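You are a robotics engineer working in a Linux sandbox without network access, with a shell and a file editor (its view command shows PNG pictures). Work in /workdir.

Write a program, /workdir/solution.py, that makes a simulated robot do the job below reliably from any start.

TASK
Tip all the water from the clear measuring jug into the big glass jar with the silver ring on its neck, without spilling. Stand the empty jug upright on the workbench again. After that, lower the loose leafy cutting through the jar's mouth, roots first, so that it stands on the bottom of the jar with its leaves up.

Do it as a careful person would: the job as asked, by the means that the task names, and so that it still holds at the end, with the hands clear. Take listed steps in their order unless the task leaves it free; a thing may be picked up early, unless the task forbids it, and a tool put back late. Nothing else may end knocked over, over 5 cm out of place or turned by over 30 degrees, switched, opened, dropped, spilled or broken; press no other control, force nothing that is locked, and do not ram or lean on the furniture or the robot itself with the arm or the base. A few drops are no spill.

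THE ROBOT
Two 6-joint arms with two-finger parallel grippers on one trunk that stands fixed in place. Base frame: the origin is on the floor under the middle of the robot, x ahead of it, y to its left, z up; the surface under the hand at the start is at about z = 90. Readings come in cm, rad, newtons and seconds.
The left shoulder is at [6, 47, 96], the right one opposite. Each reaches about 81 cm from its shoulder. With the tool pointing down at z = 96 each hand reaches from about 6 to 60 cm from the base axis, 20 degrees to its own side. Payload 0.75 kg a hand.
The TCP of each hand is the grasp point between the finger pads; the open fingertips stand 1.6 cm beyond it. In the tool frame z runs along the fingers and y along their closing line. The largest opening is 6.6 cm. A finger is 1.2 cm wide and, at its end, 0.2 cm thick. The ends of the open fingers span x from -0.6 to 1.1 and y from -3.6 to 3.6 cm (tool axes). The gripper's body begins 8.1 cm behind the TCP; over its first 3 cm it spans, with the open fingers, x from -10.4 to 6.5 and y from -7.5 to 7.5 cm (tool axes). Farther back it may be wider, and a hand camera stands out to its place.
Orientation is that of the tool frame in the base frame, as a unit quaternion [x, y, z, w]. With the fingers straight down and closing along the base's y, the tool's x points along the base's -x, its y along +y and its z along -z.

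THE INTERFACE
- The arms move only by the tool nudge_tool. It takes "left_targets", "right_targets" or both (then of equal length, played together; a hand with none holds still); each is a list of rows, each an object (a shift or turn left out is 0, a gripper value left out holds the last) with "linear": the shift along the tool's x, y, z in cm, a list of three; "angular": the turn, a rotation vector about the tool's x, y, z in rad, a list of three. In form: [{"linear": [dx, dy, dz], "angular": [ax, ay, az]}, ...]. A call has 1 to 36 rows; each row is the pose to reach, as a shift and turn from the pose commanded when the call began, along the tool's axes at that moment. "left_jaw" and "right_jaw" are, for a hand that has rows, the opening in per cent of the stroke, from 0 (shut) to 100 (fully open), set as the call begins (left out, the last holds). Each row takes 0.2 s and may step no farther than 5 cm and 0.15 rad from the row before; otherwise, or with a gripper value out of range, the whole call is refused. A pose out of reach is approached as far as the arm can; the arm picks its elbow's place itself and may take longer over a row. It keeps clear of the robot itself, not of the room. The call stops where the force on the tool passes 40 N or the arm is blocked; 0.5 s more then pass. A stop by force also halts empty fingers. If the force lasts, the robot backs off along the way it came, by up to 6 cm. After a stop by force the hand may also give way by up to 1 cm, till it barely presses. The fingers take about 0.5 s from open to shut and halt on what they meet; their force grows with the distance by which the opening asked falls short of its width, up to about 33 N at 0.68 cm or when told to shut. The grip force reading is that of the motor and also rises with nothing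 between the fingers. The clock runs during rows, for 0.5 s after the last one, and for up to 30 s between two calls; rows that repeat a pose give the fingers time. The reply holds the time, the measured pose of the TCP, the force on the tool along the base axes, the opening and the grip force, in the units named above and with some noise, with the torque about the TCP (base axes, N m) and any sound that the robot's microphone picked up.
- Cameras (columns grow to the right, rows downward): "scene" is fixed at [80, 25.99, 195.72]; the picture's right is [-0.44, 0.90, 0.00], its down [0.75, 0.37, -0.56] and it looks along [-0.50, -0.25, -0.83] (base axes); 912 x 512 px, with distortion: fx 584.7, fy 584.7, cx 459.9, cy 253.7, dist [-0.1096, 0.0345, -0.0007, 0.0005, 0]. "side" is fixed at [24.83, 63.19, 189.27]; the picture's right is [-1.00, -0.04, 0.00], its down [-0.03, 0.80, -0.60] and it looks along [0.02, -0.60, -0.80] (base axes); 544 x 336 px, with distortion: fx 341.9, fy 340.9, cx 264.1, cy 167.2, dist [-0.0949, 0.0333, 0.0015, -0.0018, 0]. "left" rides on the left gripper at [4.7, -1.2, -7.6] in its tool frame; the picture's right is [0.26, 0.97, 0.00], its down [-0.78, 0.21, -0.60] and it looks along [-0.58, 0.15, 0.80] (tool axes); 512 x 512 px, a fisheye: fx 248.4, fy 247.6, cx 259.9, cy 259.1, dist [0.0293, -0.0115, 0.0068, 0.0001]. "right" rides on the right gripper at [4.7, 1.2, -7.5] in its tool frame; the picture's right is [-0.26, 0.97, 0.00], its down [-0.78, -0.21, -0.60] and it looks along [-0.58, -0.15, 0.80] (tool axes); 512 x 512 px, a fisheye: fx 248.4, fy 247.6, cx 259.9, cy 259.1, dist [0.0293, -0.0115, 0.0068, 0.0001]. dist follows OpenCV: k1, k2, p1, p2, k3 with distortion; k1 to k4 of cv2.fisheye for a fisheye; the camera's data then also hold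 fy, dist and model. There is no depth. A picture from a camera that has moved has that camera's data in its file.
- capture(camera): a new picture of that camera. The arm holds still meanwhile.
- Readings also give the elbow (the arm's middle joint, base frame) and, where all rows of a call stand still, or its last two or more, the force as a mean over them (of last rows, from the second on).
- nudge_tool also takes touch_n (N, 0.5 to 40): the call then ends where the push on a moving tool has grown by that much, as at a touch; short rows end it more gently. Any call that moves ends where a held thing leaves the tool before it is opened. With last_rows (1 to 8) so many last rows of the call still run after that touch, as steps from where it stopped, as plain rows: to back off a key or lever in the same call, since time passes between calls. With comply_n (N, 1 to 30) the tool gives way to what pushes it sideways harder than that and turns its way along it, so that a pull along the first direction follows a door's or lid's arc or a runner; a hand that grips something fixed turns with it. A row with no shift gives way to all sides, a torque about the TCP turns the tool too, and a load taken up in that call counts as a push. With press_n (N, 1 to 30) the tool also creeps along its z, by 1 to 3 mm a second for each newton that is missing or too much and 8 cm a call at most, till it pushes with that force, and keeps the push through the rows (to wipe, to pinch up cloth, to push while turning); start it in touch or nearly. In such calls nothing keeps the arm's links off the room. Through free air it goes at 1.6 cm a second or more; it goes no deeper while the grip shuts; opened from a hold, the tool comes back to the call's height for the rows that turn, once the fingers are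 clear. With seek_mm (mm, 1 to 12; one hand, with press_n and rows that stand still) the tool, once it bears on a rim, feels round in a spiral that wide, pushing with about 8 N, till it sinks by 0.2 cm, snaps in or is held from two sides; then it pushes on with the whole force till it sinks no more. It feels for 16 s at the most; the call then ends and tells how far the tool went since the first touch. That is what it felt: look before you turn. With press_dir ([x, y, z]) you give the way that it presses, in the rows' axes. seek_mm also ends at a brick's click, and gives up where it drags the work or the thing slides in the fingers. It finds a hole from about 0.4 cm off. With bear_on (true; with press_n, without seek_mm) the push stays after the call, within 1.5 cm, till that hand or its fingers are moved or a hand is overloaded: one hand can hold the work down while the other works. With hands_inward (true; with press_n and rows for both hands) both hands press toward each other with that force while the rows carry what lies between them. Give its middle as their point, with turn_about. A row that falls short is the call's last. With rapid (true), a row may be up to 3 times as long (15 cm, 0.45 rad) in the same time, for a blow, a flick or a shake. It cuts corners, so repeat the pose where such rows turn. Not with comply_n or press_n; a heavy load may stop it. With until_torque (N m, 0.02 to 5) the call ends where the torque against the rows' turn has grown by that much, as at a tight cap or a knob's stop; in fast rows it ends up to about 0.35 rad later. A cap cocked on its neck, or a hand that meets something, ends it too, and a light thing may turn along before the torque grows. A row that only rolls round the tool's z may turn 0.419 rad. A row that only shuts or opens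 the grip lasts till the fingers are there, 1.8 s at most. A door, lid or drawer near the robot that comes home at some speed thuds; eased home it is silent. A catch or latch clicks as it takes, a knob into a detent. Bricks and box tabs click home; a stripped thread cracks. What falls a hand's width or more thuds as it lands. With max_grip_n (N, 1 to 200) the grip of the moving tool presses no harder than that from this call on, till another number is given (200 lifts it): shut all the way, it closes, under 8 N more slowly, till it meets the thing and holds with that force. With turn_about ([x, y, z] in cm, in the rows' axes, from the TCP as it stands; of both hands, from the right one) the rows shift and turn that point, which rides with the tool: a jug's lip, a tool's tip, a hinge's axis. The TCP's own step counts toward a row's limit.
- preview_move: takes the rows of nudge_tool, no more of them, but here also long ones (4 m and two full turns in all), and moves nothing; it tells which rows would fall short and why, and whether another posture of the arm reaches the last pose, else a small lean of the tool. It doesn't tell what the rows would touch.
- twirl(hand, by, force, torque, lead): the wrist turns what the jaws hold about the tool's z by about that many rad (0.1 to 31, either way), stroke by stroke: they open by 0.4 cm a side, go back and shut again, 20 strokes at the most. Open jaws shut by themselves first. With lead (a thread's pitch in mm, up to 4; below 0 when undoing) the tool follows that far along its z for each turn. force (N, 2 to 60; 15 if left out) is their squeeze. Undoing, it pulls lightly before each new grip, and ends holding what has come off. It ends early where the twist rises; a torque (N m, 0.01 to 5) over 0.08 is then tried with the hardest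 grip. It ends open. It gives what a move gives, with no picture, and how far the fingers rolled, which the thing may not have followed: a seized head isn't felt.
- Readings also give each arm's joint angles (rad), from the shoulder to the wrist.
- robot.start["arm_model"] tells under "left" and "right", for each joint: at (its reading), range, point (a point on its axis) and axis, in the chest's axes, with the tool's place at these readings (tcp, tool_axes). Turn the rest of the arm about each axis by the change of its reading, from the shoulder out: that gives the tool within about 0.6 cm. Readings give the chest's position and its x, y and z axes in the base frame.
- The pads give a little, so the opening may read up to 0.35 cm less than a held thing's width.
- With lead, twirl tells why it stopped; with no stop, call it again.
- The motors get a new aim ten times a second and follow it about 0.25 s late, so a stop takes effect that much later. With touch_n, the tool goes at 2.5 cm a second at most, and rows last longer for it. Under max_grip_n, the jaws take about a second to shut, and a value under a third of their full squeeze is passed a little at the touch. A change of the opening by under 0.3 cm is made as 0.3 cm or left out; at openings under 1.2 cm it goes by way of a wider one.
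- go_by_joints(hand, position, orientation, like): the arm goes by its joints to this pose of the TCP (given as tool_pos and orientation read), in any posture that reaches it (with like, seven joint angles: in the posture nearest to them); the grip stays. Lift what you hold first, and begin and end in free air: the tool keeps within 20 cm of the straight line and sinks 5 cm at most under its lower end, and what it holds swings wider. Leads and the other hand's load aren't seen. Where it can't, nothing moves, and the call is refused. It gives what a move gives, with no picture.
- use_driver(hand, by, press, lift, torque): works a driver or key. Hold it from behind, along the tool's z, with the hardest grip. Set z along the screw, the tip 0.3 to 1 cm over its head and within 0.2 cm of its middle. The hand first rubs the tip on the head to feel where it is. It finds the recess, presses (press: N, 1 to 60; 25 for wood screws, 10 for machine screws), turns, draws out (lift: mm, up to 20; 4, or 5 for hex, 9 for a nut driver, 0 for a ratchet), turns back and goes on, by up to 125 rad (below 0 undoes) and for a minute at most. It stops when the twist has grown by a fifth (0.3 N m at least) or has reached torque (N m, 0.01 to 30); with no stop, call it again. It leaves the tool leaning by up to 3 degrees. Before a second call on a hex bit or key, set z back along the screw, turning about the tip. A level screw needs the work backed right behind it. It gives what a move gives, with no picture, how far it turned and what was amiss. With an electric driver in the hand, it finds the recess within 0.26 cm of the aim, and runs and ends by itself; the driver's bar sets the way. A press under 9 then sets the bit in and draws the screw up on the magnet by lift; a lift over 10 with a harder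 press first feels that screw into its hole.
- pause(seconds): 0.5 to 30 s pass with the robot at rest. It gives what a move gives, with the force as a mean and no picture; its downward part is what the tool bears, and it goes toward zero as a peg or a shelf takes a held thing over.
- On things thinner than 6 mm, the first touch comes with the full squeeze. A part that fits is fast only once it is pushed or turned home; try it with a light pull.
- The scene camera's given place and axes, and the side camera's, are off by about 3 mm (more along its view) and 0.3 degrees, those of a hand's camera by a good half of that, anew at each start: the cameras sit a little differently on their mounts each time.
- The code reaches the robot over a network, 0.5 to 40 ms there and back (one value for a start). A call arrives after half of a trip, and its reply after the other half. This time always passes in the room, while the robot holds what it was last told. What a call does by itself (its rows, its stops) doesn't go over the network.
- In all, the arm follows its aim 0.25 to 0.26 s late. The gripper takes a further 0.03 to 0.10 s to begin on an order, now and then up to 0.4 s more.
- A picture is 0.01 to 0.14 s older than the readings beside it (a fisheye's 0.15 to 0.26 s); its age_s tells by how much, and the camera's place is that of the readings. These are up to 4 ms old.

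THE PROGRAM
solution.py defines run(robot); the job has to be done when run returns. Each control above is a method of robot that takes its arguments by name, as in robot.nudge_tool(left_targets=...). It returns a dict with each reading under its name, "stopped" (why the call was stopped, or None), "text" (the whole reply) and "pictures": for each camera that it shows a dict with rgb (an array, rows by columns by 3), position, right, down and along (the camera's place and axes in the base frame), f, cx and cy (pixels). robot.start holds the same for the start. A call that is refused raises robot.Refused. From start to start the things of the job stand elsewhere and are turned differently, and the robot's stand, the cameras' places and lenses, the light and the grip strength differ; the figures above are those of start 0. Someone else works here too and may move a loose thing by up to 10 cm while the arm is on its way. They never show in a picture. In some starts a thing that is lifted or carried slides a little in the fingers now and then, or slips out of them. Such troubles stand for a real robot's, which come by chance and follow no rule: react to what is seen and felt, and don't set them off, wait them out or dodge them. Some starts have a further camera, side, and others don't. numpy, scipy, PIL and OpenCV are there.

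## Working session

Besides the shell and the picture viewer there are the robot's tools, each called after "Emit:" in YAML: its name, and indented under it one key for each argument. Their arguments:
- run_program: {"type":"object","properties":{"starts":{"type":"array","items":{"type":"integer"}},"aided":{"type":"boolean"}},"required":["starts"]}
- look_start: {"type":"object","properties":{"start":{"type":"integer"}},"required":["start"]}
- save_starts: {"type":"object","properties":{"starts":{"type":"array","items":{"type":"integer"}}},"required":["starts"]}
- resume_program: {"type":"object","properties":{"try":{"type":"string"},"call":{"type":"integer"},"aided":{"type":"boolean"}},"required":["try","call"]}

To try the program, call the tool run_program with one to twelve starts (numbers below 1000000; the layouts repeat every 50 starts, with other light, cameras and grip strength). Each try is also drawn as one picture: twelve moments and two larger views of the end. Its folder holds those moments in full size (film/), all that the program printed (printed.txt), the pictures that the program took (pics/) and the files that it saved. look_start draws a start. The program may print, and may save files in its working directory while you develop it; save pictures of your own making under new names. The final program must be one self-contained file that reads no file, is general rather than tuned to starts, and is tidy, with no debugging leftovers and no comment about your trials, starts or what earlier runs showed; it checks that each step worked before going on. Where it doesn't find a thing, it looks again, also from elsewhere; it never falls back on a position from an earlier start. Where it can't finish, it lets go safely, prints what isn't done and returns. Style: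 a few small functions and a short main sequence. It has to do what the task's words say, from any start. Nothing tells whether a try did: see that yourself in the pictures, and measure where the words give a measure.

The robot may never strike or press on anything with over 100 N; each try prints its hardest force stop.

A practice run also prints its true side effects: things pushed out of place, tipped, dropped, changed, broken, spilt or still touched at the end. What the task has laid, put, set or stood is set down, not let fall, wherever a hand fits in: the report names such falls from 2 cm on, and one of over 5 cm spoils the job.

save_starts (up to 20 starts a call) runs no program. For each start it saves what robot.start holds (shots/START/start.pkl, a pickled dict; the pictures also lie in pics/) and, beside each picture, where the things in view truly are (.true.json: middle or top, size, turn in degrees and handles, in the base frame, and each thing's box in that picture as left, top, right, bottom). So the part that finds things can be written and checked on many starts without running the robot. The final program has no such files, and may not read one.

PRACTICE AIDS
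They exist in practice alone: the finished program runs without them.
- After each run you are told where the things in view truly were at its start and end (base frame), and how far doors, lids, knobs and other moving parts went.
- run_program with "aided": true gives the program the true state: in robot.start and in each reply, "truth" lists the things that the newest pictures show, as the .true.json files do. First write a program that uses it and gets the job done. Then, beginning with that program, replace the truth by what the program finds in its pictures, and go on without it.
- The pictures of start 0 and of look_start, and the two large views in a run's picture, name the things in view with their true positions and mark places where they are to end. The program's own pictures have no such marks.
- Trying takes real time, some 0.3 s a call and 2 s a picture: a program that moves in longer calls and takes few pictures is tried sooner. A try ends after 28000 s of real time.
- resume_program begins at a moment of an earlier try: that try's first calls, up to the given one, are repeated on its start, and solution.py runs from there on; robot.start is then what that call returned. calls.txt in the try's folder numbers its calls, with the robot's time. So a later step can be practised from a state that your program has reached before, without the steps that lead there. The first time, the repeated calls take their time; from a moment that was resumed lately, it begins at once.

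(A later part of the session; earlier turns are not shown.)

```bash
cd /workdir && cat src/d_* src/e_* src/f_*
```

```text
# ---------------------------------------------------------------- the arm's model

SHOULDER = {"left": np.array([6.0, 47.0, 96.0]), "right": np.array([6.0, -47.0, 96.0])}
JOINT_SIGN = {"left": np.array([-1, 1, 1, -1, 1, -1]), "right": np.ones(6)}
LOWEST = np.array([-3.05, -1.81, 0.035, -2.95, 0.17, -2.95])
HIGHEST = np.array([3.05, 1.22, 3.1, 2.95, 2.2, 2.95])
UPPER_ARM, FOREARM, HAND = np.array([5.96, 0.0, 30.0]), 30.0, 19.97
LEVEL = turn("y", np.pi / 2)
STROKE = 6.6


def links(side, joints):
    """The poses of elbow, wrist and tool."""
    q = np.moveaxis(joints, -1, 0)
    elbow = shift(*SHOULDER[side]) @ turn("z", q[0]) @ turn("y", q[1]) @ shift(*UPPER_ARM) @ turn("y", q[2] - np.pi / 2)
    wrist = elbow @ shift(FOREARM) @ turn("x", q[3]) @ turn("y", q[4])
    return elbow, wrist, wrist @ turn("x", q[5]) @ shift(HAND) @ LEVEL


def solve(side, path):
    """Joints along tool paths (..., n, 4, 4); the wrist always stays bent the same way."""
    wrist = path[..., :3, 3] - HAND * path[..., :3, 2] - SHOULDER[side]
    upper, offset = norm(UPPER_ARM), np.arctan2(UPPER_ARM[0], UPPER_ARM[2])
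    out, distance = norm(wrist[..., :2], axis=-1), norm(wrist, axis=-1)
    fold = np.arccos(np.clip((distance ** 2 - upper ** 2 - FOREARM ** 2) / (2 * upper * FOREARM), -1, 1))
    swing = np.arctan2(wrist[..., 1], wrist[..., 0])
    tip = np.arctan2(out, wrist[..., 2]) - np.arctan2(FOREARM * np.sin(fold), upper + FOREARM * np.cos(fold)) - offset
    rest = turn("y", np.pi / 2 - tip - fold - offset) @ turn("z", -swing) @ path @ inv(LEVEL)
    twist = np.unwrap(np.arctan2(rest[..., 1, 0], -rest[..., 2, 0]))
    roll = np.unwrap(np.arctan2(rest[..., 0, 1], rest[..., 0, 2]))
    return np.stack([swing, tip, fold + offset, twist, np.arccos(np.clip(rest[..., 0, 0], -1, 1)), roll], -1)


def ease_of(joints):
    """How well the arm can work at these joints: 1 with ease, 0 just about, less not at all.

    An arm that is nearly straight is avoided, as its friction then reads as a great force.
    """
    tip, fold = np.exp(1j * joints[..., 1]), np.exp(1j * joints[..., 2])
    wrist = tip * (complex(UPPER_ARM[2], UPPER_ARM[0]) + FOREARM * fold)
    stops = np.minimum(joints - LOWEST, HIGHEST - joints).min(-1)
    bent = (joints[..., 2] - 0.5) / 0.7
    return np.min([(stops - 0.08) / 0.25, bent * abs(bent), (wrist.imag - 6) / 6], 0)


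def gripper_balls(opening):
    """The gripper's bulk as rows of x, y, z and radius, in the tool's frame."""
    y = opening / 2
    fingers = [(x, s * (y + out), z, r) for s in (-1, 1) for x, out, z, r in
               [(0.4, 0.2, 1.0, 0.7), (0.4, 0.7, -0.3, 1.1), (0.3, 1.2, -2, 1.7), (1.4, 1.4, -4.3, 1.7),
                (-1.3, 1.4, -4.3, 1.6), (1.5, 2.6, -5.8, 1.6), (-1.5, 2.6, -5.8, 1.6)]]
    rail = [(0, y, -8.3, 2.5) for y in (-6, -3, 0, 3, 6)]
    cameras = [(5, 0, -7.8, 2.0), (-5, 0, -12, 2.0), (-8.5, 0, -11.5, 3.2)]
    return np.array(fingers + rail + cameras + [(-1, 0, -12, 3.0), (0, 0, -16, 3.5), (0, 0, -20, 3.6)])


def place_balls(pose, balls):
    centres = place(pose, balls[:, :3])
    return np.concatenate([centres, np.broadcast_to(balls[:, 3:], centres.shape[:-1] + (1,))], -1)


def arm_balls(side, joints, tool_balls):
    """The balls of forearm and tool."""
    elbow, _, tool = links(side, joints)
    forearm = np.array([(x, 0, 0, 3.6) for x in range(0, 30, 5)])
    return np.concatenate([place_balls(elbow, forearm), place_balls(tool, tool_balls)], -2)


def shoulder_balls(side, joints):
    """The balls of the arm's foot and upper arm."""
    turret = shift(*SHOULDER[side]) @ turn("z", joints[..., 0])
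    foot = place_balls(turret, np.array([(0, 0, -2, 7.5), (0, 0, -9, 10.0)]))
    upper = place_balls(turret @ turn("y", joints[..., 1]), np.array([(0, 0, z, 3.8) for z in range(8, 31, 5)]))
    return np.concatenate([foot, upper], -2)


def gap(balls, others):
    """The least distance between balls (..., n, 4) and others (..., m, 4)."""
    squares = (np.sum(balls[..., :, None, :3] ** 2, -1) + np.sum(others[..., None, :, :3] ** 2, -1)
               - 2 * balls[..., :3] @ np.swapaxes(others[..., :3], -1, -2))
    return np.min(np.sqrt(np.maximum(squares, 0)) - balls[..., :, None, 3] - others[..., None, :, 3], axis=(-1, -2))


# ---------------------------------------------------------------- moving

FAST, CAREFUL, SLOW = (3.5, 0.12), (1.6, 0.06), (0.6, 0.03)


def timed(side, path, pace):
    """Rows along a path that start and end gently; `pace` is the most cm and rad in a row.

    The straighter the arm, the more slowly its elbow moves.
    """
    steps, fold = to_vector(inv(path[:-1]) @ path[1:]), solve(side, path)[:, 2]
    elbow = abs(np.diff(fold)) / np.clip(np.minimum(fold[:-1], fold[1:]) - 0.65, 0.15, 1) / FAST[1]
    cost = np.max([norm(steps[:, :3], axis=1) / pace[0], norm(steps[:, 3:], axis=1) / pace[1], elbow], 0)
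    spent = np.r_[0, np.cumsum(cost + 1e-6)]
    count = int(spent[-1]) + 3
    speed = np.minimum(np.minimum(np.arange(count) + 1, count - np.arange(count)), 3)
    index = np.interp(spent[-1] * np.cumsum(speed) / speed.sum(), spent, np.arange(len(path)))
    first = np.minimum(index.astype(int), len(steps) - 1)
    return path[first] @ from_vector(steps[first] * (index - first)[:, None])


class Arm:
    """One arm. `bias` leads from the tool's reading to its true pose, `hold` from there to what it holds.

    `trail` lists the tool's poses since it took that thing up from `spot`.
    """

    def __init__(self, robot, side):
        self.robot, self.side = robot, side
        self.note(robot.start)
        self.command, self.bias, self.measured = self.reading, np.eye(4), np.inf
        self.mount = inv(self.reading) @ camera_pose(robot.start["pictures"][side])
        self.held, self.hold, self.first_hold, self.trail, self.spot = None, None, None, [], None
        self.gape, self.slipped, self.haste = None, False, 1.0

    def note(self, reply):
        rotation = Rotation.from_quat(reply[self.side + "_orientation"]).as_rotvec()
        self.reading = from_vector(np.r_[reply[self.side + "_tool_pos"], rotation])
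        self.joints = np.delete(reply[self.side + "_joint angles"], 2) * JOINT_SIGN[self.side]
        self.opening, self.upthrust = reply[self.side + "_grip_width"], reply[self.side + "_ft_force"][2]

    @property
    def pose(self):
        return self.reading @ self.bias

    @property
    def empty(self):
        return self.slipped or (self.held.heavy and self.opening < 0.15)

    @property
    def slack(self):
        """How unsure `bias` and `hold` are, up to 1; it grows as the joints leave the `measured` ones."""
        return min(0.35 + 0.65 * np.max(abs(self.joints - self.measured)), 1)

    def balls(self):
        tool = place_balls(self.bias, gripper_balls(self.opening))
        return np.vstack([arm_balls(self.side, self.joints, tool), shoulder_balls(self.side, self.joints)])

    def send(self, poses, **options):
        """One call through commanded poses."""
        rows = [{"linear": v[:3].tolist(), "angular": v[3:].tolist()} for v in to_vector(inv(self.command) @ poses)]
        reply = self.robot.nudge_tool(**{self.side + "_targets": rows}, **options)
        self.note(reply)
        self.command = self.reading if reply["stopped"] else poses[-1]
        if reply["stopped"]:
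            self.slipped = "left the tool" in reply["stopped"]
            self.haste = self.haste if self.slipped else 0.5
            raise Trouble(f"the {self.side} arm was stopped: {reply['stopped']}")

    def play(self, commands, pace):
        rows = timed(self.side, np.concatenate([[self.command], commands]), self.haste * np.array(pace))
        for part in np.array_split(rows, (len(rows) - 1) // min(36, int(2.8 / pace[1])) + 1):
            self.send(part)

    def follow(self, path, pace=CAREFUL):
        """Take the true tool through poses, keeping the lead that the command has on the reading."""
        path = np.reshape(path, (-1, 4, 4)) @ inv(self.bias)
        path[:, :3, 3] += self.command[:3, 3] - self.reading[:3, 3]
        path[:, :3, :3] = self.command[:3, :3] @ self.reading[:3, :3].T @ path[:, :3, :3]
        self.play(path, pace)

    def settle(self, target, within=0.2):
        """Make up for what the soft joints fall short of the target."""
        for _ in range(5):
            miss = to_vector(inv(self.pose) @ target)
            if norm(miss[:3]) < within and norm(miss[3:]) < 4 * within * DEG:
                break
            self.follow(target, SLOW)

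    def swing(self, stops):
        """Go straight from one set of joint angles to the next."""
        joints = np.vstack([np.linspace(a, b, 25)[1:] for a, b in zip([self.joints, *stops], stops)])
        self.play(links(self.side, joints)[2], FAST)

    def jaws(self, opening):
        self.send(np.array([self.command] * 6), **{self.side + "_jaw": 100 * opening / STROKE})


# ---------------------------------------------------------------- what is where

FIXED_DOUBT = [0.25] * 3 + [0.2 * DEG] * 3
HAND_DOUBT = [0.4] * 3 + [2.2 * DEG, 2.2 * DEG, 3.5 * DEG]
MOUNT_DOUBT = [0.05] * 3 + [0.1 * DEG] * 3
STANDING_DOUBT = [0.8, 0.8, 0.1, 0.2 * DEG, 0.2 * DEG, 5 * DEG]
GUESS_DOUBT = [1.8, 1.8, 0.1, 0.2 * DEG, 0.2 * DEG, 6 * DEG]


def hand_frame(arm):
    """The hand's true pose as a frame to fit; the less sure its bias, the more of it is given up."""
    pose = arm.reading @ from_vector((1 - 0.3 * arm.slack ** 2) * to_vector(arm.bias))
    return Frame(pose @ shift(z=-10), np.multiply(HAND_DOUBT, arm.slack), offset=shift(z=10))


class Look:
    """Things fitted to a set of pictures, from where they are believed to be or from a guess."""

    def __init__(self, scene, pictures, things, guess=None):
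        self.scene, self.guess, self.frames = scene, guess, {}
        self.hands = {side: hand_frame(arm) for side, arm in scene.arms.items()}
        balls = np.vstack([arm.balls() for arm in scene.arms.values()])
        self.views = {name: View(picture, self.camera(name, picture), balls) for name, picture in pictures.items()}
        for thing in things:
            arm, guessed = scene.holder(thing), guess is not None and thing is things[-1]
            pose = guess if guessed else scene.where(thing)
            if arm:
                hold = inv(arm.pose) @ pose
                pivot = shift(*-hold[:3, 3]) @ hold
                doubt = thing.play * (2.5 if guessed else arm.slack)
                self.frames[thing] = Frame(pivot, doubt, self.hands[arm.side], inv(pivot) @ hold)
            else:
                self.frames[thing] = Frame(pose, GUESS_DOUBT if guessed else STANDING_DOUBT)
        self.sights = {(thing, name): Sight(view, thing, self.frames[thing])
                       for thing in things for name, view in self.views.items()}
        fit(list(self.sights.values()))

    def camera(self, name, picture):
        if name in self.hands:
            return Frame(self.scene.arms[name].mount, MOUNT_DOUBT, self.hands[name])
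        return Frame(camera_pose(picture), FIXED_DOUBT)

    def cameras(self, thing):
        """The cameras that bear the thing out."""
        return [name for name in self.views if self.sights[thing, name].marks]

    def doubts(self, thing):
        """Whether the thing may have moved: under two cameras bear it out, or not the fixed one, or not its hand's."""
        fixed, holder = self.sights[thing, "scene"], self.scene.holder(thing)
        return (len(self.cameras(thing)) < 2 or (fixed.shown > 0.5 and fixed.support < 0.55)
                or (holder and self.sights[thing, holder.side].support < thing.plain))

    def misses(self, thing):
        return not self.cameras(thing) and any(self.sights[thing, name].shown > 0.7 for name in self.views)

    def evidence(self, thing):
        """How well the pictures bear the fit out; each camera adds up to 2."""
        pose, sights = self.frames[thing].pose()[None], [self.sights[thing, name] for name in self.cameras(thing)]
        return sum(sight.shown * (likeness(thing, sight.view, pose)[0] + sight.support) for sight in sights)

    def keep(self):
        """Take the fit as the new belief."""
        used = {frame for sight in self.sights.values() if sight.marks
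                for frame in {*sight.view.frame.chain()} ^ {*sight.frame.chain()}}
        for side, arm in self.scene.arms.items():
            if self.hands[side] in used:
                arm.bias = inv(arm.reading) @ self.hands[side].pose()
                arm.measured = arm.joints if self.guess is None else arm.measured
        for thing, frame in self.frames.items():
            if frame.parent:
                self.scene.holder(thing).hold = inv(frame.parent.pose()) @ frame.pose()
            else:
                self.scene.places[thing] = upright(frame.pose())
        return self


class Scene:
    """The two arms and where the things are believed to be."""

    def __init__(self, robot):
        self.robot = robot
        self.arms = {side: Arm(robot, side) for side in SHOULDER}
        self.eye = np.array(robot.start["pictures"]["scene"]["position"])
        self.places, self.tried = {}, []

    def where(self, thing):
        holder = self.holder(thing)
        return holder.pose @ holder.hold if holder else self.places[thing]

    def holder(self, thing):
        return next((arm for arm in self.arms.values() if arm.held is thing), None)

    def other(self, arm):
        return next(other for other in self.arms.values() if other is not arm)

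    def travel(self, arm, goal):
        if np.max(abs(goal - arm.joints)) > 0.06:
            arm.swing(route(Room(self, arm.side), arm.joints, goal, arm.opening))

    def capture(self):
        reply = self.robot.pause(seconds=0.5)
        for arm in self.arms.values():
            arm.note(reply)
        return {name: self.robot.capture(camera=name)["pictures"][name] for name in ("scene", *self.arms)}

    def look(self, thing):
        """Measure the thing and the jar afresh."""
        pictures = self.capture()
        look = Look(self, pictures, [JAR, thing])
        doubted = [other for other in (JAR, thing) if look.doubts(other)]
        if any([self.find(pictures, other, 1.1 * look.evidence(other)) for other in doubted]):
            look = Look(self, pictures, [JAR, thing])
        return look.keep()

    def find(self, pictures, thing, least=0):
        """Search for a thing on the bench, or below where it was held; it counts as found where two cameras agree."""
        things = [JAR, thing] if JAR in self.places and thing is not JAR else [thing]
        if self.holder(thing):
            guesses = shift(z=-np.arange(0, 7, 2)) @ self.where(thing)
        else:
            guesses = [pose for view in Look(self, pictures, []).views.values() for pose in candidates(thing, view)]
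            guesses += [self.places[thing]] if thing in self.places else []
        best = max((Look(self, pictures, things, guess) for guess in guesses), key=lambda look: look.evidence(thing))
        plain = any(best.sights[thing, name].support > thing.plain for name in pictures)
        return plain and len(best.cameras(thing)) > 1 and best.evidence(thing) > max(least, 1.2) and best.keep()
```

Emit:
run_program:
  starts: [166,179,175,163,176,172,200,159,205,180,183,187]
  aided: true

```text
start 166: the program ran to its end; ended at 325 s after 239 calls; force stops 0; side effects: none; picture: runs/044_start166/film.png
truly, at the start (base frame, cm): measuring jug middle [33.0, 14.8, 97.2], turned 179.0 degrees; big mason jar middle [29.8, -8.7, 98.7], turned 50.0 degrees; workbench top top [58.5, -18.0, 90.0], turned -90.0 degrees; pothos cutting middle [32.5, -29.2, 103.9], turned 113.0 degrees; mason jar top [29.8, -8.7, 90.4], turned 50.0 degrees; bottle opener middle [35.5, 60.4, 90.6], turned -146.0 degrees; pliers middle [51.4, -44.1, 90.8], turned -90.0 degrees; case clip middle [47.8, 62.1, 91.3], turned to -0.0 degrees (shut 0.0, open 90.0); sponge middle [58.0, -53.5, 91.6]; 9 mm heat-shrink tube middle [56.2, 57.9, 90.6], turned -90.0 degrees; 9 mm heat-shrink tube middle [56.1, 58.9, 90.6], turned -90.0 degrees; second drone motor middle [51.7, -26.2, 91.9], turned to -0.0 degrees (shut 0.0, open 360.0); 9 mm heat-shrink tube middle [56.1, 59.9, 90.6], turned -90.0 degrees; 9 mm heat-shrink tube middle [56.2, 60.9, 90.6], turned -90.0 degrees; jar ring middle [29.8, -8.7, 106.6], turned 50.0 degrees; 9 mm heat-shrink tube middle [56.2, 61.9, 90.6], turned -90.0 degrees
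truly, at the end (base frame, cm): measuring jug middle [33.3, 14.6, 97.2], turned -180.0 degrees; big mason jar middle [29.8, -8.7, 98.7], turned 50.0 degrees; workbench top top [58.5, -18.0, 90.0], turned -90.0 degrees; pothos cutting middle [34.8, -9.1, 104.3], turned 155.0 degrees; jar ring middle [29.8, -8.7, 106.6], turned 50.0 degrees; bottle opener middle [35.5, 60.4, 90.6], turned -146.0 degrees; pliers middle [51.4, -44.1, 90.8], turned -90.0 degrees
truly, parts that move: case clip turns from 0 (shut) to 90 (open) degrees: -0 at the start, -0 to -0 on the way, -0 at the end; second drone motor turns from 0 (shut) to 360 (open) degrees: -0 at the start, -0 to -0 on the way, -0 at the end; key ring turns from -5 (shut) to 150 (open) degrees: -0.5 at the start, -0.5 to -0.5 on the way, -0.5 at the end; kitchen scale tare button slides from 0 (shut) to 2 (open) mm: -0 at the start, -0 to -0 on the way, -0 at the end; second drone motor turns from 0 (shut) to 360 (open) degrees: -0 at the start, -0 to -0 on the way, -0 at the end; second drone motor turns from 0 (shut) to 360 (open) degrees: -0 at the start, -0 to -0 on the way, -0 at the end

start 179: the program ran to its end; ended at 496 s after 323 calls; force stops 0; side effects: none; picture: runs/044_start179/film.png
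truly, at the start (base frame, cm): measuring jug middle [38.4, 14.1, 97.2], turned -59.0 degrees; big mason jar middle [39.7, -3.8, 98.7], turned 81.0 degrees; workbench top top [63.5, -23.0, 90.0], turned -90.0 degrees; pothos cutting middle [43.9, -18.5, 103.9], turned 171.0 degrees; mason jar top [39.7, -3.8, 90.4], turned 81.0 degrees; bottle opener middle [40.5, 55.4, 90.6], turned -146.0 degrees; key ring middle [43.7, 57.5, 90.3], turned to -0.5 degrees (shut -5.0, open 150.0); case clip middle [52.8, 57.1, 91.3], turned to -0.0 degrees (shut 0.0, open 90.0); pliers middle [56.4, -49.1, 90.8], turned -90.0 degrees; 4 mm heat-shrink tube middle [55.8, 52.6, 90.7], turned -90.0 degrees; 4 mm heat-shrink tube middle [56.0, 53.1, 90.7], turned -90.0 degrees; 4 mm heat-shrink tube middle [56.1, 53.5, 90.7], turned -90.0 degrees; 4 mm heat-shrink tube middle [56.0, 53.9, 90.7], turned -90.0 degrees; 4 mm heat-shrink tube middle [56.1, 54.3, 90.7], turned -90.0 degrees; 4 mm heat-shrink tube middle [56.0, 54.7, 90.7], turned -90.0 degrees; 4 mm heat-shrink tube middle [55.9, 55.1, 90.7], turned -89.0 degrees
truly, at the end (base frame, cm): measuring jug middle [37.4, 16.1, 97.2], turned -92.0 degrees; big mason jar middle [39.7, -3.8, 98.7], turned 81.0 degrees; workbench top top [63.5, -23.0, 90.0], turned -90.0 degrees; pothos cutting middle [43.5, -1.3, 104.3], turned -174.0 degrees; mason jar top [39.7, -3.8, 90.4], turned 81.0 degrees; jar ring middle [39.7, -3.8, 106.6], turned 81.0 degrees; bottle opener middle [40.5, 55.4, 90.6], turned -146.0 degrees; key ring middle [43.7, 57.5, 90.3], turned to -0.5 degrees (shut -5.0, open 150.0)
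truly, parts that move: key ring turns from -5 (shut) to 150 (open) degrees: -0.5 at the start, -0.5 to -0.5 on the way, -0.5 at the end; case clip turns from 0 (shut) to 90 (open) degrees: -0 at the start, -0 to -0 on the way, -0 at the end; second drone motor turns from 0 (shut) to 360 (open) degrees: -0 at the start, -0 to -0 on the way, -0 at the end; kitchen scale tare button slides from 0 (shut) to 2 (open) mm: -0 at the start, -0 to -0 on the way, -0 at the end; second drone motor turns from 0 (shut) to 360 (open) degrees: -0 at the start, -0 to -0 on the way, -0 at the end; second drone motor turns from 0 (shut) to 360 (open) degrees: -0 at the start, -0 to -0 on the way, -0 at the end
pour: the jug is not where it was

start 175: the program ran to its end; ended at 360 s after 246 calls; force stops 0; side effects: none; picture: runs/044_start175/film.png
truly, at the start (base frame, cm): measuring jug middle [37.6, 16.9, 97.2], turned 92.0 degrees; big mason jar middle [31.9, 0.2, 98.7], turned 176.0 degrees; workbench top top [58.5, -18.0, 90.0], turned -90.0 degrees; pothos cutting middle [28.8, -27.7, 103.9], turned 61.0 degrees; mason jar top [31.9, 0.2, 90.4], turned 176.0 degrees; bottle opener middle [35.5, 60.4, 90.6], turned -146.0 degrees; key ring middle [38.7, 62.5, 90.3], turned to -0.5 degrees (shut -5.0, open 150.0); pliers middle [51.4, -44.1, 90.8], turned -90.0 degrees; case clip middle [47.8, 62.1, 91.3], turned to -0.0 degrees (shut 0.0, open 90.0); kitchen scale tare button middle [53.9, 31.5, 91.9], slid to -0.0 (shut 0.0, open 0.2); sponge middle [58.0, -53.5, 91.6]; 9 mm heat-shrink tube middle [56.2, 57.9, 90.6], turned -90.0 degrees; 9 mm heat-shrink tube middle [56.1, 58.9, 90.6], turned -90.0 degrees; 9 mm heat-shrink tube middle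 [56.1, 59.9, 90.6], turned -90.0 degrees; second drone motor middle [51.7, -26.2, 91.9], turned to -0.0 degrees (shut 0.0, open 360.0); 9 mm heat-shrink tube middle [56.2, 60.9, 90.6], turned -90.0 degrees
truly, at the end (base frame, cm): measuring jug middle [37.5, 16.5, 97.2], turned 93.0 degrees; big mason jar middle [31.9, 0.2, 98.7], turned 176.0 degrees; workbench top top [58.5, -18.0, 90.0], turned -90.0 degrees; pothos cutting middle [35.9, -3.3, 104.4], turned 116.0 degrees; mason jar top [31.9, 0.2, 90.4], turned 176.0 degrees; jar ring middle [31.9, 0.2, 106.6], turned 176.0 degrees; bottle opener middle [35.5, 60.4, 90.6], turned -146.0 degrees; pliers middle [51.4, -44.1, 90.8], turned -90.0 degrees; second drone motor middle [51.7, -26.2, 91.9], turned to -0.0 degrees (shut 0.0, open 360.0)
truly, parts that move: key ring turns from -5 (shut) to 150 (open) degrees: -0.5 at the start, -0.5 to -0.5 on the way, -0.5 at the end; case clip turns from 0 (shut) to 90 (open) degrees: -0 at the start, -0 to -0 on the way, -0 at the end; kitchen scale tare button slides from 0 (shut) to 2 (open) mm: -0 at the start, -0 to -0 on the way, -0 at the end; second drone motor turns from 0 (shut) to 360 (open) degrees: -0 at the start, -0 to -0 on the way, -0 at the end; second drone motor turns from 0 (shut) to 360 (open) degrees: -0 at the start, -0 to -0 on the way, -0 at the end; second drone motor turns from 0 (shut) to 360 (open) degrees: -0 at the start, -0 to -0 on the way, -0 at the end

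start 163: the program ran to its end; ended at 332 s after 241 calls; force stops 0; side effects: none; picture: runs/044_start163/film.png
truly, at the start (base frame, cm): measuring jug middle [38.0, 30.2, 97.2], turned 6.0 degrees; big mason jar middle [43.8, 6.5, 98.7], turned -80.0 degrees; workbench top top [63.5, -18.0, 90.0], turned -90.0 degrees; pothos cutting middle [41.0, -23.0, 103.9], turned -47.0 degrees; mason jar top [43.8, 6.5, 90.4], turned -80.0 degrees; bottle opener middle [40.5, 60.4, 90.6], turned -146.0 degrees; pliers middle [56.4, -44.1, 90.8], turned -90.0 degrees; case clip middle [52.8, 62.1, 91.3], turned to -0.0 degrees (shut 0.0, open 90.0); 4 mm heat-shrink tube middle [55.8, 57.6, 90.7], turned -90.0 degrees; 4 mm heat-shrink tube middle [56.0, 58.1, 90.7], turned -90.0 degrees; 4 mm heat-shrink tube middle [56.1, 58.5, 90.7], turned -90.0 degrees; 4 mm heat-shrink tube middle [56.0, 58.9, 90.7], turned -90.0 degrees; 4 mm heat-shrink tube middle [56.1, 59.3, 90.7], turned -90.0 degrees; 4 mm heat-shrink tube middle [56.0, 59.7, 90.7], turned -90.0 degrees; 4 mm heat-shrink tube middle [55.9, 60.1, 90.7], turned -89.0 degrees; 4 mm heat-shrink tube middle [55.8, 60.5, 90.7], turned -90.0 degrees
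truly, at the end (base frame, cm): measuring jug middle [37.9, 30.1, 97.2], turned 7.0 degrees; big mason jar middle [43.8, 6.5, 98.7], turned -80.0 degrees; workbench top top [63.5, -18.0, 90.0], turned -90.0 degrees; pothos cutting middle [41.8, 10.9, 104.3], turned -91.0 degrees; mason jar top [43.8, 6.5, 90.4], turned -80.0 degrees; jar ring middle [43.8, 6.5, 106.6], turned -80.0 degrees
truly, parts that move: case clip turns from 0 (shut) to 90 (open) degrees: -0 at the start, -0 to -0 on the way, -0 at the end; second drone motor turns from 0 (shut) to 360 (open) degrees: -0 at the start, -0 to -0 on the way, -0 at the end; kitchen scale tare button slides from 0 (shut) to 2 (open) mm: -0 at the start, -0 to -0 on the way, -0 at the end; second drone motor turns from 0 (shut) to 360 (open) degrees: -0 at the start, -0 to -0 on the way, -0 at the end; second drone motor turns from 0 (shut) to 360 (open) degrees: -0 at the start, -0 to -0 on the way, -0 at the end; second drone motor turns from 0 (shut) to 360 (open) degrees: -0 at the start, -0 to -0 on the way, -0 at the end; fan rotor turns from 0 (shut) to 360 (open) degrees: -0 at the start, -0 to -0 on the way, -0 at the end

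start 176: the program ran to its end; ended at 426 s after 291 calls; force stops 0; side effects: none; picture: runs/044_start176/film.png
truly, at the start (base frame, cm): measuring jug middle [44.5, 25.8, 97.2], turned -176.0 degrees; big mason jar middle [55.9, -3.5, 98.7], turned -79.0 degrees; workbench top top [73.5, -23.0, 90.0], turned -90.0 degrees; pothos cutting middle [55.5, -21.0, 103.9], turned -71.0 degrees; mason jar top [55.9, -3.5, 90.4], turned -79.0 degrees; bottle opener middle [50.5, 55.4, 90.6], turned -146.0 degrees; case clip middle [62.8, 57.1, 91.3], turned to -0.0 degrees (shut 0.0, open 90.0); pliers middle [66.4, -49.1, 90.8], turned -90.0 degrees
truly, at the end (base frame, cm): measuring jug middle [44.2, 15.8, 97.2], turned -176.0 degrees; big mason jar middle [55.9, -3.5, 98.7], turned -79.0 degrees; workbench top top [73.5, -23.0, 90.0], turned -90.0 degrees; pothos cutting middle [54.9, 1.7, 104.3], turned -99.0 degrees; mason jar top [55.9, -3.5, 90.4], turned -79.0 degrees
truly, parts that move: case clip turns from 0 (shut) to 90 (open) degrees: -0 at the start, -0 to -0 on the way, -0 at the end; kitchen scale tare button slides from 0 (shut) to 2 (open) mm: -0 at the start, -0 to -0 on the way, -0 at the end; key ring turns from -5 (shut) to 150 (open) degrees: -0.5 at the start, -0.5 to -0.5 on the way, -0.5 at the end; second drone motor turns from 0 (shut) to 360 (open) degrees: -0 at the start, -0 to -0 on the way, -0 at the end; second drone motor turns from 0 (shut) to 360 (open) degrees: -0 at the start, -0 to -0 on the way, -0 at the end; second drone motor turns from 0 (shut) to 360 (open) degrees: -0 at the start, -0 to -0 on the way, -0 at the end; second drone motor turns from 0 (shut) to 360 (open) degrees: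 -0 at the start, -0 to -0 on the way, -0 at the end; second drone motor turns from 0 (shut) to 360 (open) degrees: -0 at the start, -0 to -0 on the way, -0 at the end

start 172: the program ran to its end; ended at 350 s after 246 calls; force stops 0; side effects: none; picture: runs/044_start172/film.png
truly, at the start (base frame, cm): measuring jug middle [48.4, 26.1, 97.2], turned 167.0 degrees; big mason jar middle [38.8, -0.9, 98.7], turned -134.0 degrees; workbench top top [68.5, -18.0, 90.0], turned -90.0 degrees; pothos cutting middle [40.9, -18.8, 103.9], turned 66.0 degrees; mason jar top [38.8, -0.9, 90.4], turned -134.0 degrees; bottle opener middle [45.5, 60.4, 90.6], turned -146.0 degrees; pliers middle [61.4, -44.1, 90.8], turned -90.0 degrees; case clip middle [57.8, 62.1, 91.3], turned to -0.0 degrees (shut 0.0, open 90.0); kitchen scale tare button middle [63.9, 31.5, 91.9], slid to -0.0 (shut 0.0, open 0.2); second drone motor middle [61.7, -26.2, 91.9], turned to -0.0 degrees (shut 0.0, open 360.0)
truly, at the end (base frame, cm): measuring jug middle [48.8, 25.9, 97.2], turned 168.0 degrees; big mason jar middle [38.8, -0.9, 98.7], turned -134.0 degrees; workbench top top [68.5, -18.0, 90.0], turned -90.0 degrees; pothos cutting middle [42.5, -4.1, 104.3], turned 122.0 degrees; mason jar top [38.8, -0.9, 90.4], turned -134.0 degrees; jar ring middle [38.8, -0.9, 106.6], turned -134.0 degrees
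truly, parts that move: case clip turns from 0 (shut) to 90 (open) degrees: -0 at the start, -0 to -0 on the way, -0 at the end; kitchen scale tare button slides from 0 (shut) to 2 (open) mm: -0 at the start, -0 to -0 on the way, -0 at the end; second drone motor turns from 0 (shut) to 360 (open) degrees: -0 at the start, -0 to -0 on the way, -0 at the end; key ring turns from -5 (shut) to 150 (open) degrees: -0.5 at the start, -0.5 to -0.5 on the way, -0.5 at the end; second drone motor turns from 0 (shut) to 360 (open) degrees: -0 at the start, -0 to -0 on the way, -0 at the end; second drone motor turns from 0 (shut) to 360 (open) degrees: -0 at the start, -0 to -0 on the way, -0 at the end

start 200: the program ran to its end; ended at 476 s after 327 calls; force stops 0; side effects: none; picture: runs/044_start200/film.png
truly, at the start (base frame, cm): measuring jug middle [28.3, 35.7, 97.2], turned 92.0 degrees; big mason jar middle [38.8, 9.8, 98.7], turned 108.0 degrees; workbench top top [58.5, -18.0, 90.0], turned -90.0 degrees; pothos cutting middle [30.7, -32.5, 103.9], turned 47.0 degrees; mason jar top [38.8, 9.8, 90.4], turned 108.0 degrees; bottle opener middle [35.5, 60.4, 90.6], turned -146.0 degrees; 4 mm heat-shrink tube middle [50.8, 57.6, 90.7], turned -90.0 degrees; 4 mm heat-shrink tube middle [51.0, 57.4, 90.4], turned -90.0 degrees; key ring middle [38.7, 62.5, 90.3], turned to -0.5 degrees (shut -5.0, open 150.0); 4 mm heat-shrink tube middle [51.0, 58.1, 90.7], turned -90.0 degrees; 4 mm heat-shrink tube middle [51.1, 58.5, 90.7], turned -90.0 degrees; 4 mm heat-shrink tube middle [51.0, 58.9, 90.7], turned -90.0 degrees; 4 mm heat-shrink tube middle [51.1, 59.3, 90.7], turned -90.0 degrees; 4 mm heat-shrink tube middle [51.0, 59.7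, 90.7], turned -90.0 degrees; 9 mm heat-shrink tube middle [56.2, 57.9, 90.6], turned -90.0 degrees; 9 mm heat-shrink tube middle [56.1, 58.9, 90.6], turned -90.0 degrees
truly, at the end (base frame, cm): measuring jug middle [26.8, 35.9, 97.2], turned 126.0 degrees; big mason jar middle [38.8, 9.8, 98.7], turned 108.0 degrees; workbench top top [58.5, -18.0, 90.0], turned -90.0 degrees; pothos cutting middle [41.5, 6.1, 104.3], turned 103.0 degrees; mason jar top [38.8, 9.8, 90.4], turned 108.0 degrees; jar ring middle [38.8, 9.8, 106.6], turned 108.0 degrees; pliers middle [51.4, -44.1, 90.8], turned -90.0 degrees; second drone motor middle [51.7, -26.2, 91.9], turned to -0.0 degrees (shut 0.0, open 360.0)
truly, parts that move: key ring turns from -5 (shut) to 150 (open) degrees: -0.5 at the start, -0.5 to -0.5 on the way, -0.5 at the end; second drone motor turns from 0 (shut) to 360 (open) degrees: -0 at the start, -0 to -0 on the way, -0 at the end; case clip turns from 0 (shut) to 90 (open) degrees: -0 at the start, -0 to -0 on the way, -0 at the end; kitchen scale tare button slides from 0 (shut) to 2 (open) mm: -0 at the start, -0 to -0 on the way, -0 at the end; second drone motor turns from 0 (shut) to 360 (open) degrees: -0 at the start, -0 to -0 on the way, -0 at the end; second drone motor turns from 0 (shut) to 360 (open) degrees: -0 at the start, -0 to -0 on the way, -0 at the end; second drone motor turns from 0 (shut) to 360 (open) degrees: -0 at the start, -0 to -0 on the way, -0 at the end

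start 159: the program ran to its end; ended at 470 s after 319 calls; force stops 0; side effects: none; picture: runs/044_start159/film.png
truly, at the start (base frame, cm): measuring jug middle [37.1, 33.8, 97.2], turned -5.0 degrees; big mason jar middle [42.6, 18.0, 98.7], turned -31.0 degrees; workbench top top [58.5, -13.0, 90.0], turned -90.0 degrees; pothos cutting middle [31.6, -17.2, 103.9], turned -80.0 degrees; mason jar top [42.6, 18.0, 90.4], turned -31.0 degrees; bottle opener middle [35.5, 65.4, 90.6], turned -146.0 degrees; jar ring middle [42.6, 18.0, 106.6], turned -31.0 degrees; key ring middle [38.7, 67.5, 90.3], turned to -0.5 degrees (shut -5.0, open 150.0); pliers middle [51.4, -39.1, 90.8], turned -90.0 degrees; kitchen scale tare button middle [53.9, 36.5, 91.9], slid to -0.0 (shut 0.0, open 0.2); 4 mm heat-shrink tube middle [50.8, 62.6, 90.7], turned -90.0 degrees; case clip middle [47.8, 67.1, 91.3], turned to -0.0 degrees (shut 0.0, open 90.0); 4 mm heat-shrink tube middle [51.0, 63.1, 90.7], turned -90.0 degrees; 4 mm heat-shrink tube middle [51.1, 63.5, 90.7], turned -90.0 degrees; 4 mm heat-shrink tube middle [51.0, 63.9, 90.7], turned -90.0 degrees; 4 mm heat-shrink tube middle [51.1, 64.3, 90.7], turned -90.0 degrees
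truly, at the end (base frame, cm): measuring jug middle [37.3, 33.4, 97.2], turned -1.0 degrees; big mason jar middle [42.6, 18.0, 98.7], turned -31.0 degrees; workbench top top [58.5, -13.0, 90.0], turned -90.0 degrees; pothos cutting middle [37.5, 18.4, 104.3], turned -25.0 degrees; mason jar top [42.6, 18.0, 90.4], turned -31.0 degrees; jar ring middle [42.6, 18.0, 106.6], turned -31.0 degrees; pliers middle [51.4, -39.1, 90.8], turned -90.0 degrees; kitchen scale tare button middle [53.9, 36.5, 91.9], slid to -0.0 (shut 0.0, open 0.2)
truly, parts that move: key ring turns from -5 (shut) to 150 (open) degrees: -0.5 at the start, -0.5 to -0.5 on the way, -0.5 at the end; kitchen scale tare button slides from 0 (shut) to 2 (open) mm: -0 at the start, -0 to -0 on the way, -0 at the end; case clip turns from 0 (shut) to 90 (open) degrees: -0 at the start, -0 to -0 on the way, -0 at the end; second drone motor turns from 0 (shut) to 360 (open) degrees: -0 at the start, -0 to -0 on the way, -0 at the end; battery tin latch turns from 0 (shut) to 100 (open) degrees: -0 at the start, -0 to -0 on the way, -0 at the end; second drone motor turns from 0 (shut) to 360 (open) degrees: -0 at the start, -0 to -0 on the way, -0 at the end; second drone motor turns from 0 (shut) to 360 (open) degrees: -0 at the start, -0 to -0 on the way, -0 at the end; second drone motor turns from 0 (shut) to 360 (open) degrees: -0 at the start, -0 to -0 on the way, -0 at the end

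start 205: the program ran to its end; ended at 355 s after 269 calls; force stops 0; side effects: none; picture: runs/044_start205/film.png
truly, at the start (base frame, cm): measuring jug middle [37.0, 26.3, 97.2], turned 171.0 degrees; big mason jar middle [31.6, 1.7, 98.7], turned 30.0 degrees; workbench top top [58.5, -23.0, 90.0], turned -90.0 degrees; pothos cutting middle [29.4, -25.8, 103.9], turned 139.0 degrees; mason jar top [31.6, 1.7, 90.4], turned 30.0 degrees; bottle opener middle [35.5, 55.4, 90.6], turned -146.0 degrees; key ring middle [38.7, 57.5, 90.3], turned to -0.5 degrees (shut -5.0, open 150.0); case clip middle [47.8, 57.1, 91.3], turned to -0.0 degrees (shut 0.0, open 90.0); pliers middle [51.4, -49.1, 90.8], turned -90.0 degrees; 4 mm heat-shrink tube middle [50.9, 55.1, 90.7], turned -89.0 degrees; 4 mm heat-shrink tube middle [51.1, 56.4, 90.7], turned -90.0 degrees; 4 mm heat-shrink tube middle [51.0, 56.8, 90.7], turned -89.0 degrees; 4 mm heat-shrink tube middle [51.1, 58.0, 90.7], turned -90.0 degrees; 4 mm heat-shrink tube middle [50.9, 59.3, 90.7], turned -90.0 degrees; 4 mm heat-shrink tube middle [50.7, 60.2, 90.7], turned -90.0 degrees; 4 mm heat-shrink tube middle [51.2, 59.8, 90.7], turned -90.0 degrees
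truly, at the end (base frame, cm): measuring jug middle [37.2, 26.2, 97.2], turned 174.0 degrees; big mason jar middle [31.6, 1.7, 98.7], turned 30.0 degrees; workbench top top [58.5, -23.0, 90.0], turned -90.0 degrees; pothos cutting middle [36.4, 4.0, 104.4], turned -172.0 degrees; mason jar top [31.6, 1.7, 90.4], turned 30.0 degrees; jar ring middle [31.6, 1.7, 106.6], turned 30.0 degrees; second drone motor middle [51.7, -31.2, 91.9], turned to -0.0 degrees (shut 0.0, open 360.0); pliers middle [51.4, -49.1, 90.8], turned -90.0 degrees
truly, parts that move: key ring turns from -5 (shut) to 150 (open) degrees: -0.5 at the start, -0.5 to -0.5 on the way, -0.5 at the end; case clip turns from 0 (shut) to 90 (open) degrees: -0 at the start, -0 to -0 on the way, -0 at the end; second drone motor turns from 0 (shut) to 360 (open) degrees: -0 at the start, -0 to -0 on the way, -0 at the end; kitchen scale tare button slides from 0 (shut) to 2 (open) mm: -0 at the start, -0 to -0 on the way, -0 at the end; second drone motor turns from 0 (shut) to 360 (open) degrees: -0 at the start, -0 to -0 on the way, -0 at the end; second drone motor turns from 0 (shut) to 360 (open) degrees: -0 at the start, -0 to -0 on the way, -0 at the end

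start 180: the program ran to its end; ended at 328 s after 239 calls; force stops 0; side effects: none; picture: runs/044_start180/film.png
truly, at the start (base frame, cm): measuring jug middle [41.0, 30.8, 97.2], turned 177.0 degrees; big mason jar middle [35.5, 9.5, 98.7], turned -44.0 degrees; workbench top top [58.5, -18.0, 90.0], turned -90.0 degrees; pothos cutting middle [36.3, -22.7, 103.9], turned -105.0 degrees; mason jar top [35.5, 9.5, 90.4], turned -44.0 degrees; bottle opener middle [35.5, 60.4, 90.6], turned -146.0 degrees; key ring middle [38.7, 62.5, 90.3], turned to -0.5 degrees (shut -5.0, open 150.0); pliers middle [51.4, -44.1, 90.8], turned -90.0 degrees; case clip middle [47.8, 62.1, 91.3], turned to -0.0 degrees (shut 0.0, open 90.0); kitchen scale tare button middle [53.9, 31.5, 91.9], slid to -0.0 (shut 0.0, open 0.2); sponge middle [58.0, -53.5, 91.6]; 9 mm heat-shrink tube middle [56.2, 57.9, 90.6], turned -90.0 degrees; 9 mm heat-shrink tube middle [56.1, 58.9, 90.6], turned -90.0 degrees; second drone motor middle [51.7, -26.2, 91.9], turned to -0.0 degrees (shut 0.0, open 360.0); 9 mm heat-shrink tube middle [56.1, 59.9, 90.6], turned -90.0 degrees; 9 mm heat-shrink tube middle [56.2, 60.9, 90.6], turned -90.0 degrees
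truly, at the end (base frame, cm): measuring jug middle [40.8, 30.9, 97.2], turned 179.0 degrees; big mason jar middle [35.5, 9.5, 98.7], turned -44.0 degrees; workbench top top [58.5, -18.0, 90.0], turned -90.0 degrees; pothos cutting middle [35.0, 14.7, 104.3], turned -110.0 degrees; mason jar top [35.5, 9.5, 90.4], turned -44.0 degrees; jar ring middle [35.5, 9.5, 106.6], turned -44.0 degrees; bottle opener middle [35.5, 60.4, 90.6], turned -146.0 degrees; pliers middle [51.4, -44.1, 90.8], turned -90.0 degrees; second drone motor middle [51.7, -26.2, 91.9], turned to -0.0 degrees (shut 0.0, open 360.0)
truly, parts that move: key ring turns from -5 (shut) to 150 (open) degrees: -0.5 at the start, -0.5 to -0.5 on the way, -0.5 at the end; case clip turns from 0 (shut) to 90 (open) degrees: -0 at the start, -0 to -0 on the way, -0 at the end; kitchen scale tare button slides from 0 (shut) to 2 (open) mm: -0 at the start, -0 to -0 on the way, -0 at the end; second drone motor turns from 0 (shut) to 360 (open) degrees: -0 at the start, -0 to -0 on the way, -0 at the end; second drone motor turns from 0 (shut) to 360 (open) degrees: -0 at the start, -0 to -0 on the way, -0 at the end; second drone motor turns from 0 (shut) to 360 (open) degrees: -0 at the start, -0 to -0 on the way, -0 at the end; second drone motor turns from 0 (shut) to 360 (open) degrees: -0 at the start, -0 to -0 on the way, -0 at the end; second drone motor turns from 0 (shut) to 360 (open) degrees: -0 at the start, -0 to -0 on the way, -0 at the end

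start 183: the program ran to its end; ended at 355 s after 237 calls; force stops 0; side effects: none; picture: runs/044_start183/film.png
truly, at the start (base frame, cm): measuring jug middle [39.6, 32.8, 97.2], turned -97.0 degrees; big mason jar middle [27.8, 7.3, 98.7], turned -120.0 degrees; workbench top top [58.5, -18.0, 90.0], turned -90.0 degrees; pothos cutting middle [27.5, -17.8, 103.9], turned -94.0 degrees; mason jar top [27.8, 7.3, 90.4], turned -120.0 degrees; bottle opener middle [35.5, 60.4, 90.6], turned -146.0 degrees; pliers middle [51.4, -44.1, 90.8], turned -90.0 degrees; case clip middle [47.8, 62.1, 91.3], turned to -0.0 degrees (shut 0.0, open 90.0); kitchen scale tare button middle [53.9, 31.5, 91.9], slid to -0.0 (shut 0.0, open 0.2); sponge middle [58.0, -53.5, 91.6]; 9 mm heat-shrink tube middle [56.2, 57.9, 90.6], turned -90.0 degrees; 9 mm heat-shrink tube middle [56.1, 58.9, 90.6], turned -90.0 degrees; second drone motor middle [51.7, -26.2, 91.9], turned to -0.0 degrees (shut 0.0, open 360.0); 9 mm heat-shrink tube middle [56.1, 59.9, 90.6], turned -90.0 degrees; 9 mm heat-shrink tube middle [56.2, 60.9, 90.6], turned -90.0 degrees; 9 mm heat-shrink tube middle [56.2, 61.9, 90.6], turned -90.0 degrees
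truly, at the end (base frame, cm): measuring jug middle [38.2, 34.0, 97.2], turned -84.0 degrees; big mason jar middle [27.8, 7.3, 98.7], turned -120.0 degrees; workbench top top [58.5, -18.0, 90.0], turned -90.0 degrees; pothos cutting middle [26.2, 12.1, 104.3], turned -97.0 degrees; mason jar top [27.8, 7.3, 90.4], turned -120.0 degrees; jar ring middle [27.8, 7.3, 106.6], turned -120.0 degrees; bottle opener middle [35.5, 60.4, 90.6], turned -146.0 degrees; pliers middle [51.4, -44.1, 90.8], turned -90.0 degrees; second drone motor middle [51.7, -26.2, 91.9], turned to -0.0 degrees (shut 0.0, open 360.0)
truly, parts that move: case clip turns from 0 (shut) to 90 (open) degrees: -0 at the start, -0 to -0 on the way, -0 at the end; kitchen scale tare button slides from 0 (shut) to 2 (open) mm: -0 at the start, -0 to -0 on the way, -0 at the end; second drone motor turns from 0 (shut) to 360 (open) degrees: -0 at the start, -0 to -0 on the way, -0 at the end; second drone motor turns from 0 (shut) to 360 (open) degrees: -0 at the start, -0 to -0 on the way, -0 at the end; second drone motor turns from 0 (shut) to 360 (open) degrees: -0 at the start, -0 to -0 on the way, -0 at the end

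start 187: the program ran to its end; ended at 369 s after 251 calls; force stops 0; side effects: none; picture: runs/044_start187/film.png
truly, at the start (base frame, cm): measuring jug middle [37.1, 44.4, 97.2], turned 179.0 degrees; big mason jar middle [28.3, 11.8, 98.7], turned 80.0 degrees; workbench top top [58.5, -13.0, 90.0], turned -90.0 degrees; pothos cutting middle [32.6, -15.5, 103.9], turned -118.0 degrees; mason jar top [28.3, 11.8, 90.4], turned 80.0 degrees; kitchen scale tare button middle [53.9, 36.5, 91.9], slid to -0.0 (shut 0.0, open 0.2); 4 mm heat-shrink tube middle [50.8, 62.6, 90.7], turned -90.0 degrees; bottle opener middle [35.5, 65.4, 90.6], turned -146.0 degrees; 4 mm heat-shrink tube middle [51.0, 63.1, 90.7], turned -90.0 degrees; 4 mm heat-shrink tube middle [51.1, 63.5, 90.7], turned -90.0 degrees; 4 mm heat-shrink tube middle [51.0, 63.9, 90.7], turned -90.0 degrees; 4 mm heat-shrink tube middle [51.1, 64.3, 90.7], turned -90.0 degrees; case clip middle [47.8, 67.1, 91.3], turned to -0.0 degrees (shut 0.0, open 90.0); key ring middle [38.7, 67.5, 90.3], turned to -0.5 degrees (shut -5.0, open 150.0); 4 mm heat-shrink tube middle [51.0, 64.7, 90.7], turned -90.0 degrees; 9 mm heat-shrink tube middle [53.5, 31.7, 90.4], turned -85.0 degrees
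truly, at the end (base frame, cm): measuring jug middle [37.3, 44.8, 97.2], turned 176.0 degrees; big mason jar middle [28.3, 11.8, 98.7], turned 80.0 degrees; workbench top top [58.5, -13.0, 90.0], turned -90.0 degrees; pothos cutting middle [27.8, 16.9, 104.3], turned -109.0 degrees; mason jar top [28.3, 11.8, 90.4], turned 80.0 degrees; jar ring middle [28.3, 11.8, 106.6], turned 80.0 degrees; pliers middle [51.4, -39.1, 90.8], turned -90.0 degrees
truly, parts that move: kitchen scale tare button slides from 0 (shut) to 2 (open) mm: -0 at the start, -0 to -0 on the way, -0 at the end; case clip turns from 0 (shut) to 90 (open) degrees: -0 at the start, -0 to -0 on the way, -0 at the end; key ring turns from -5 (shut) to 150 (open) degrees: -0.5 at the start, -0.5 to -0.5 on the way, -0.5 at the end; second drone motor turns from 0 (shut) to 360 (open) degrees: -0 at the start, -0 to -0 on the way, -0 at the end; second drone motor turns from 0 (shut) to 360 (open) degrees: -0 at the start, -0 to -0 on the way, -0 at the end; second drone motor turns from 0 (shut) to 360 (open) degrees: -0 at the start, -0 to -0 on the way, -0 at the end; second drone motor turns from 0 (shut) to 360 (open) degrees: -0 at the start, -0 to -0 on the way, -0 at the end
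```

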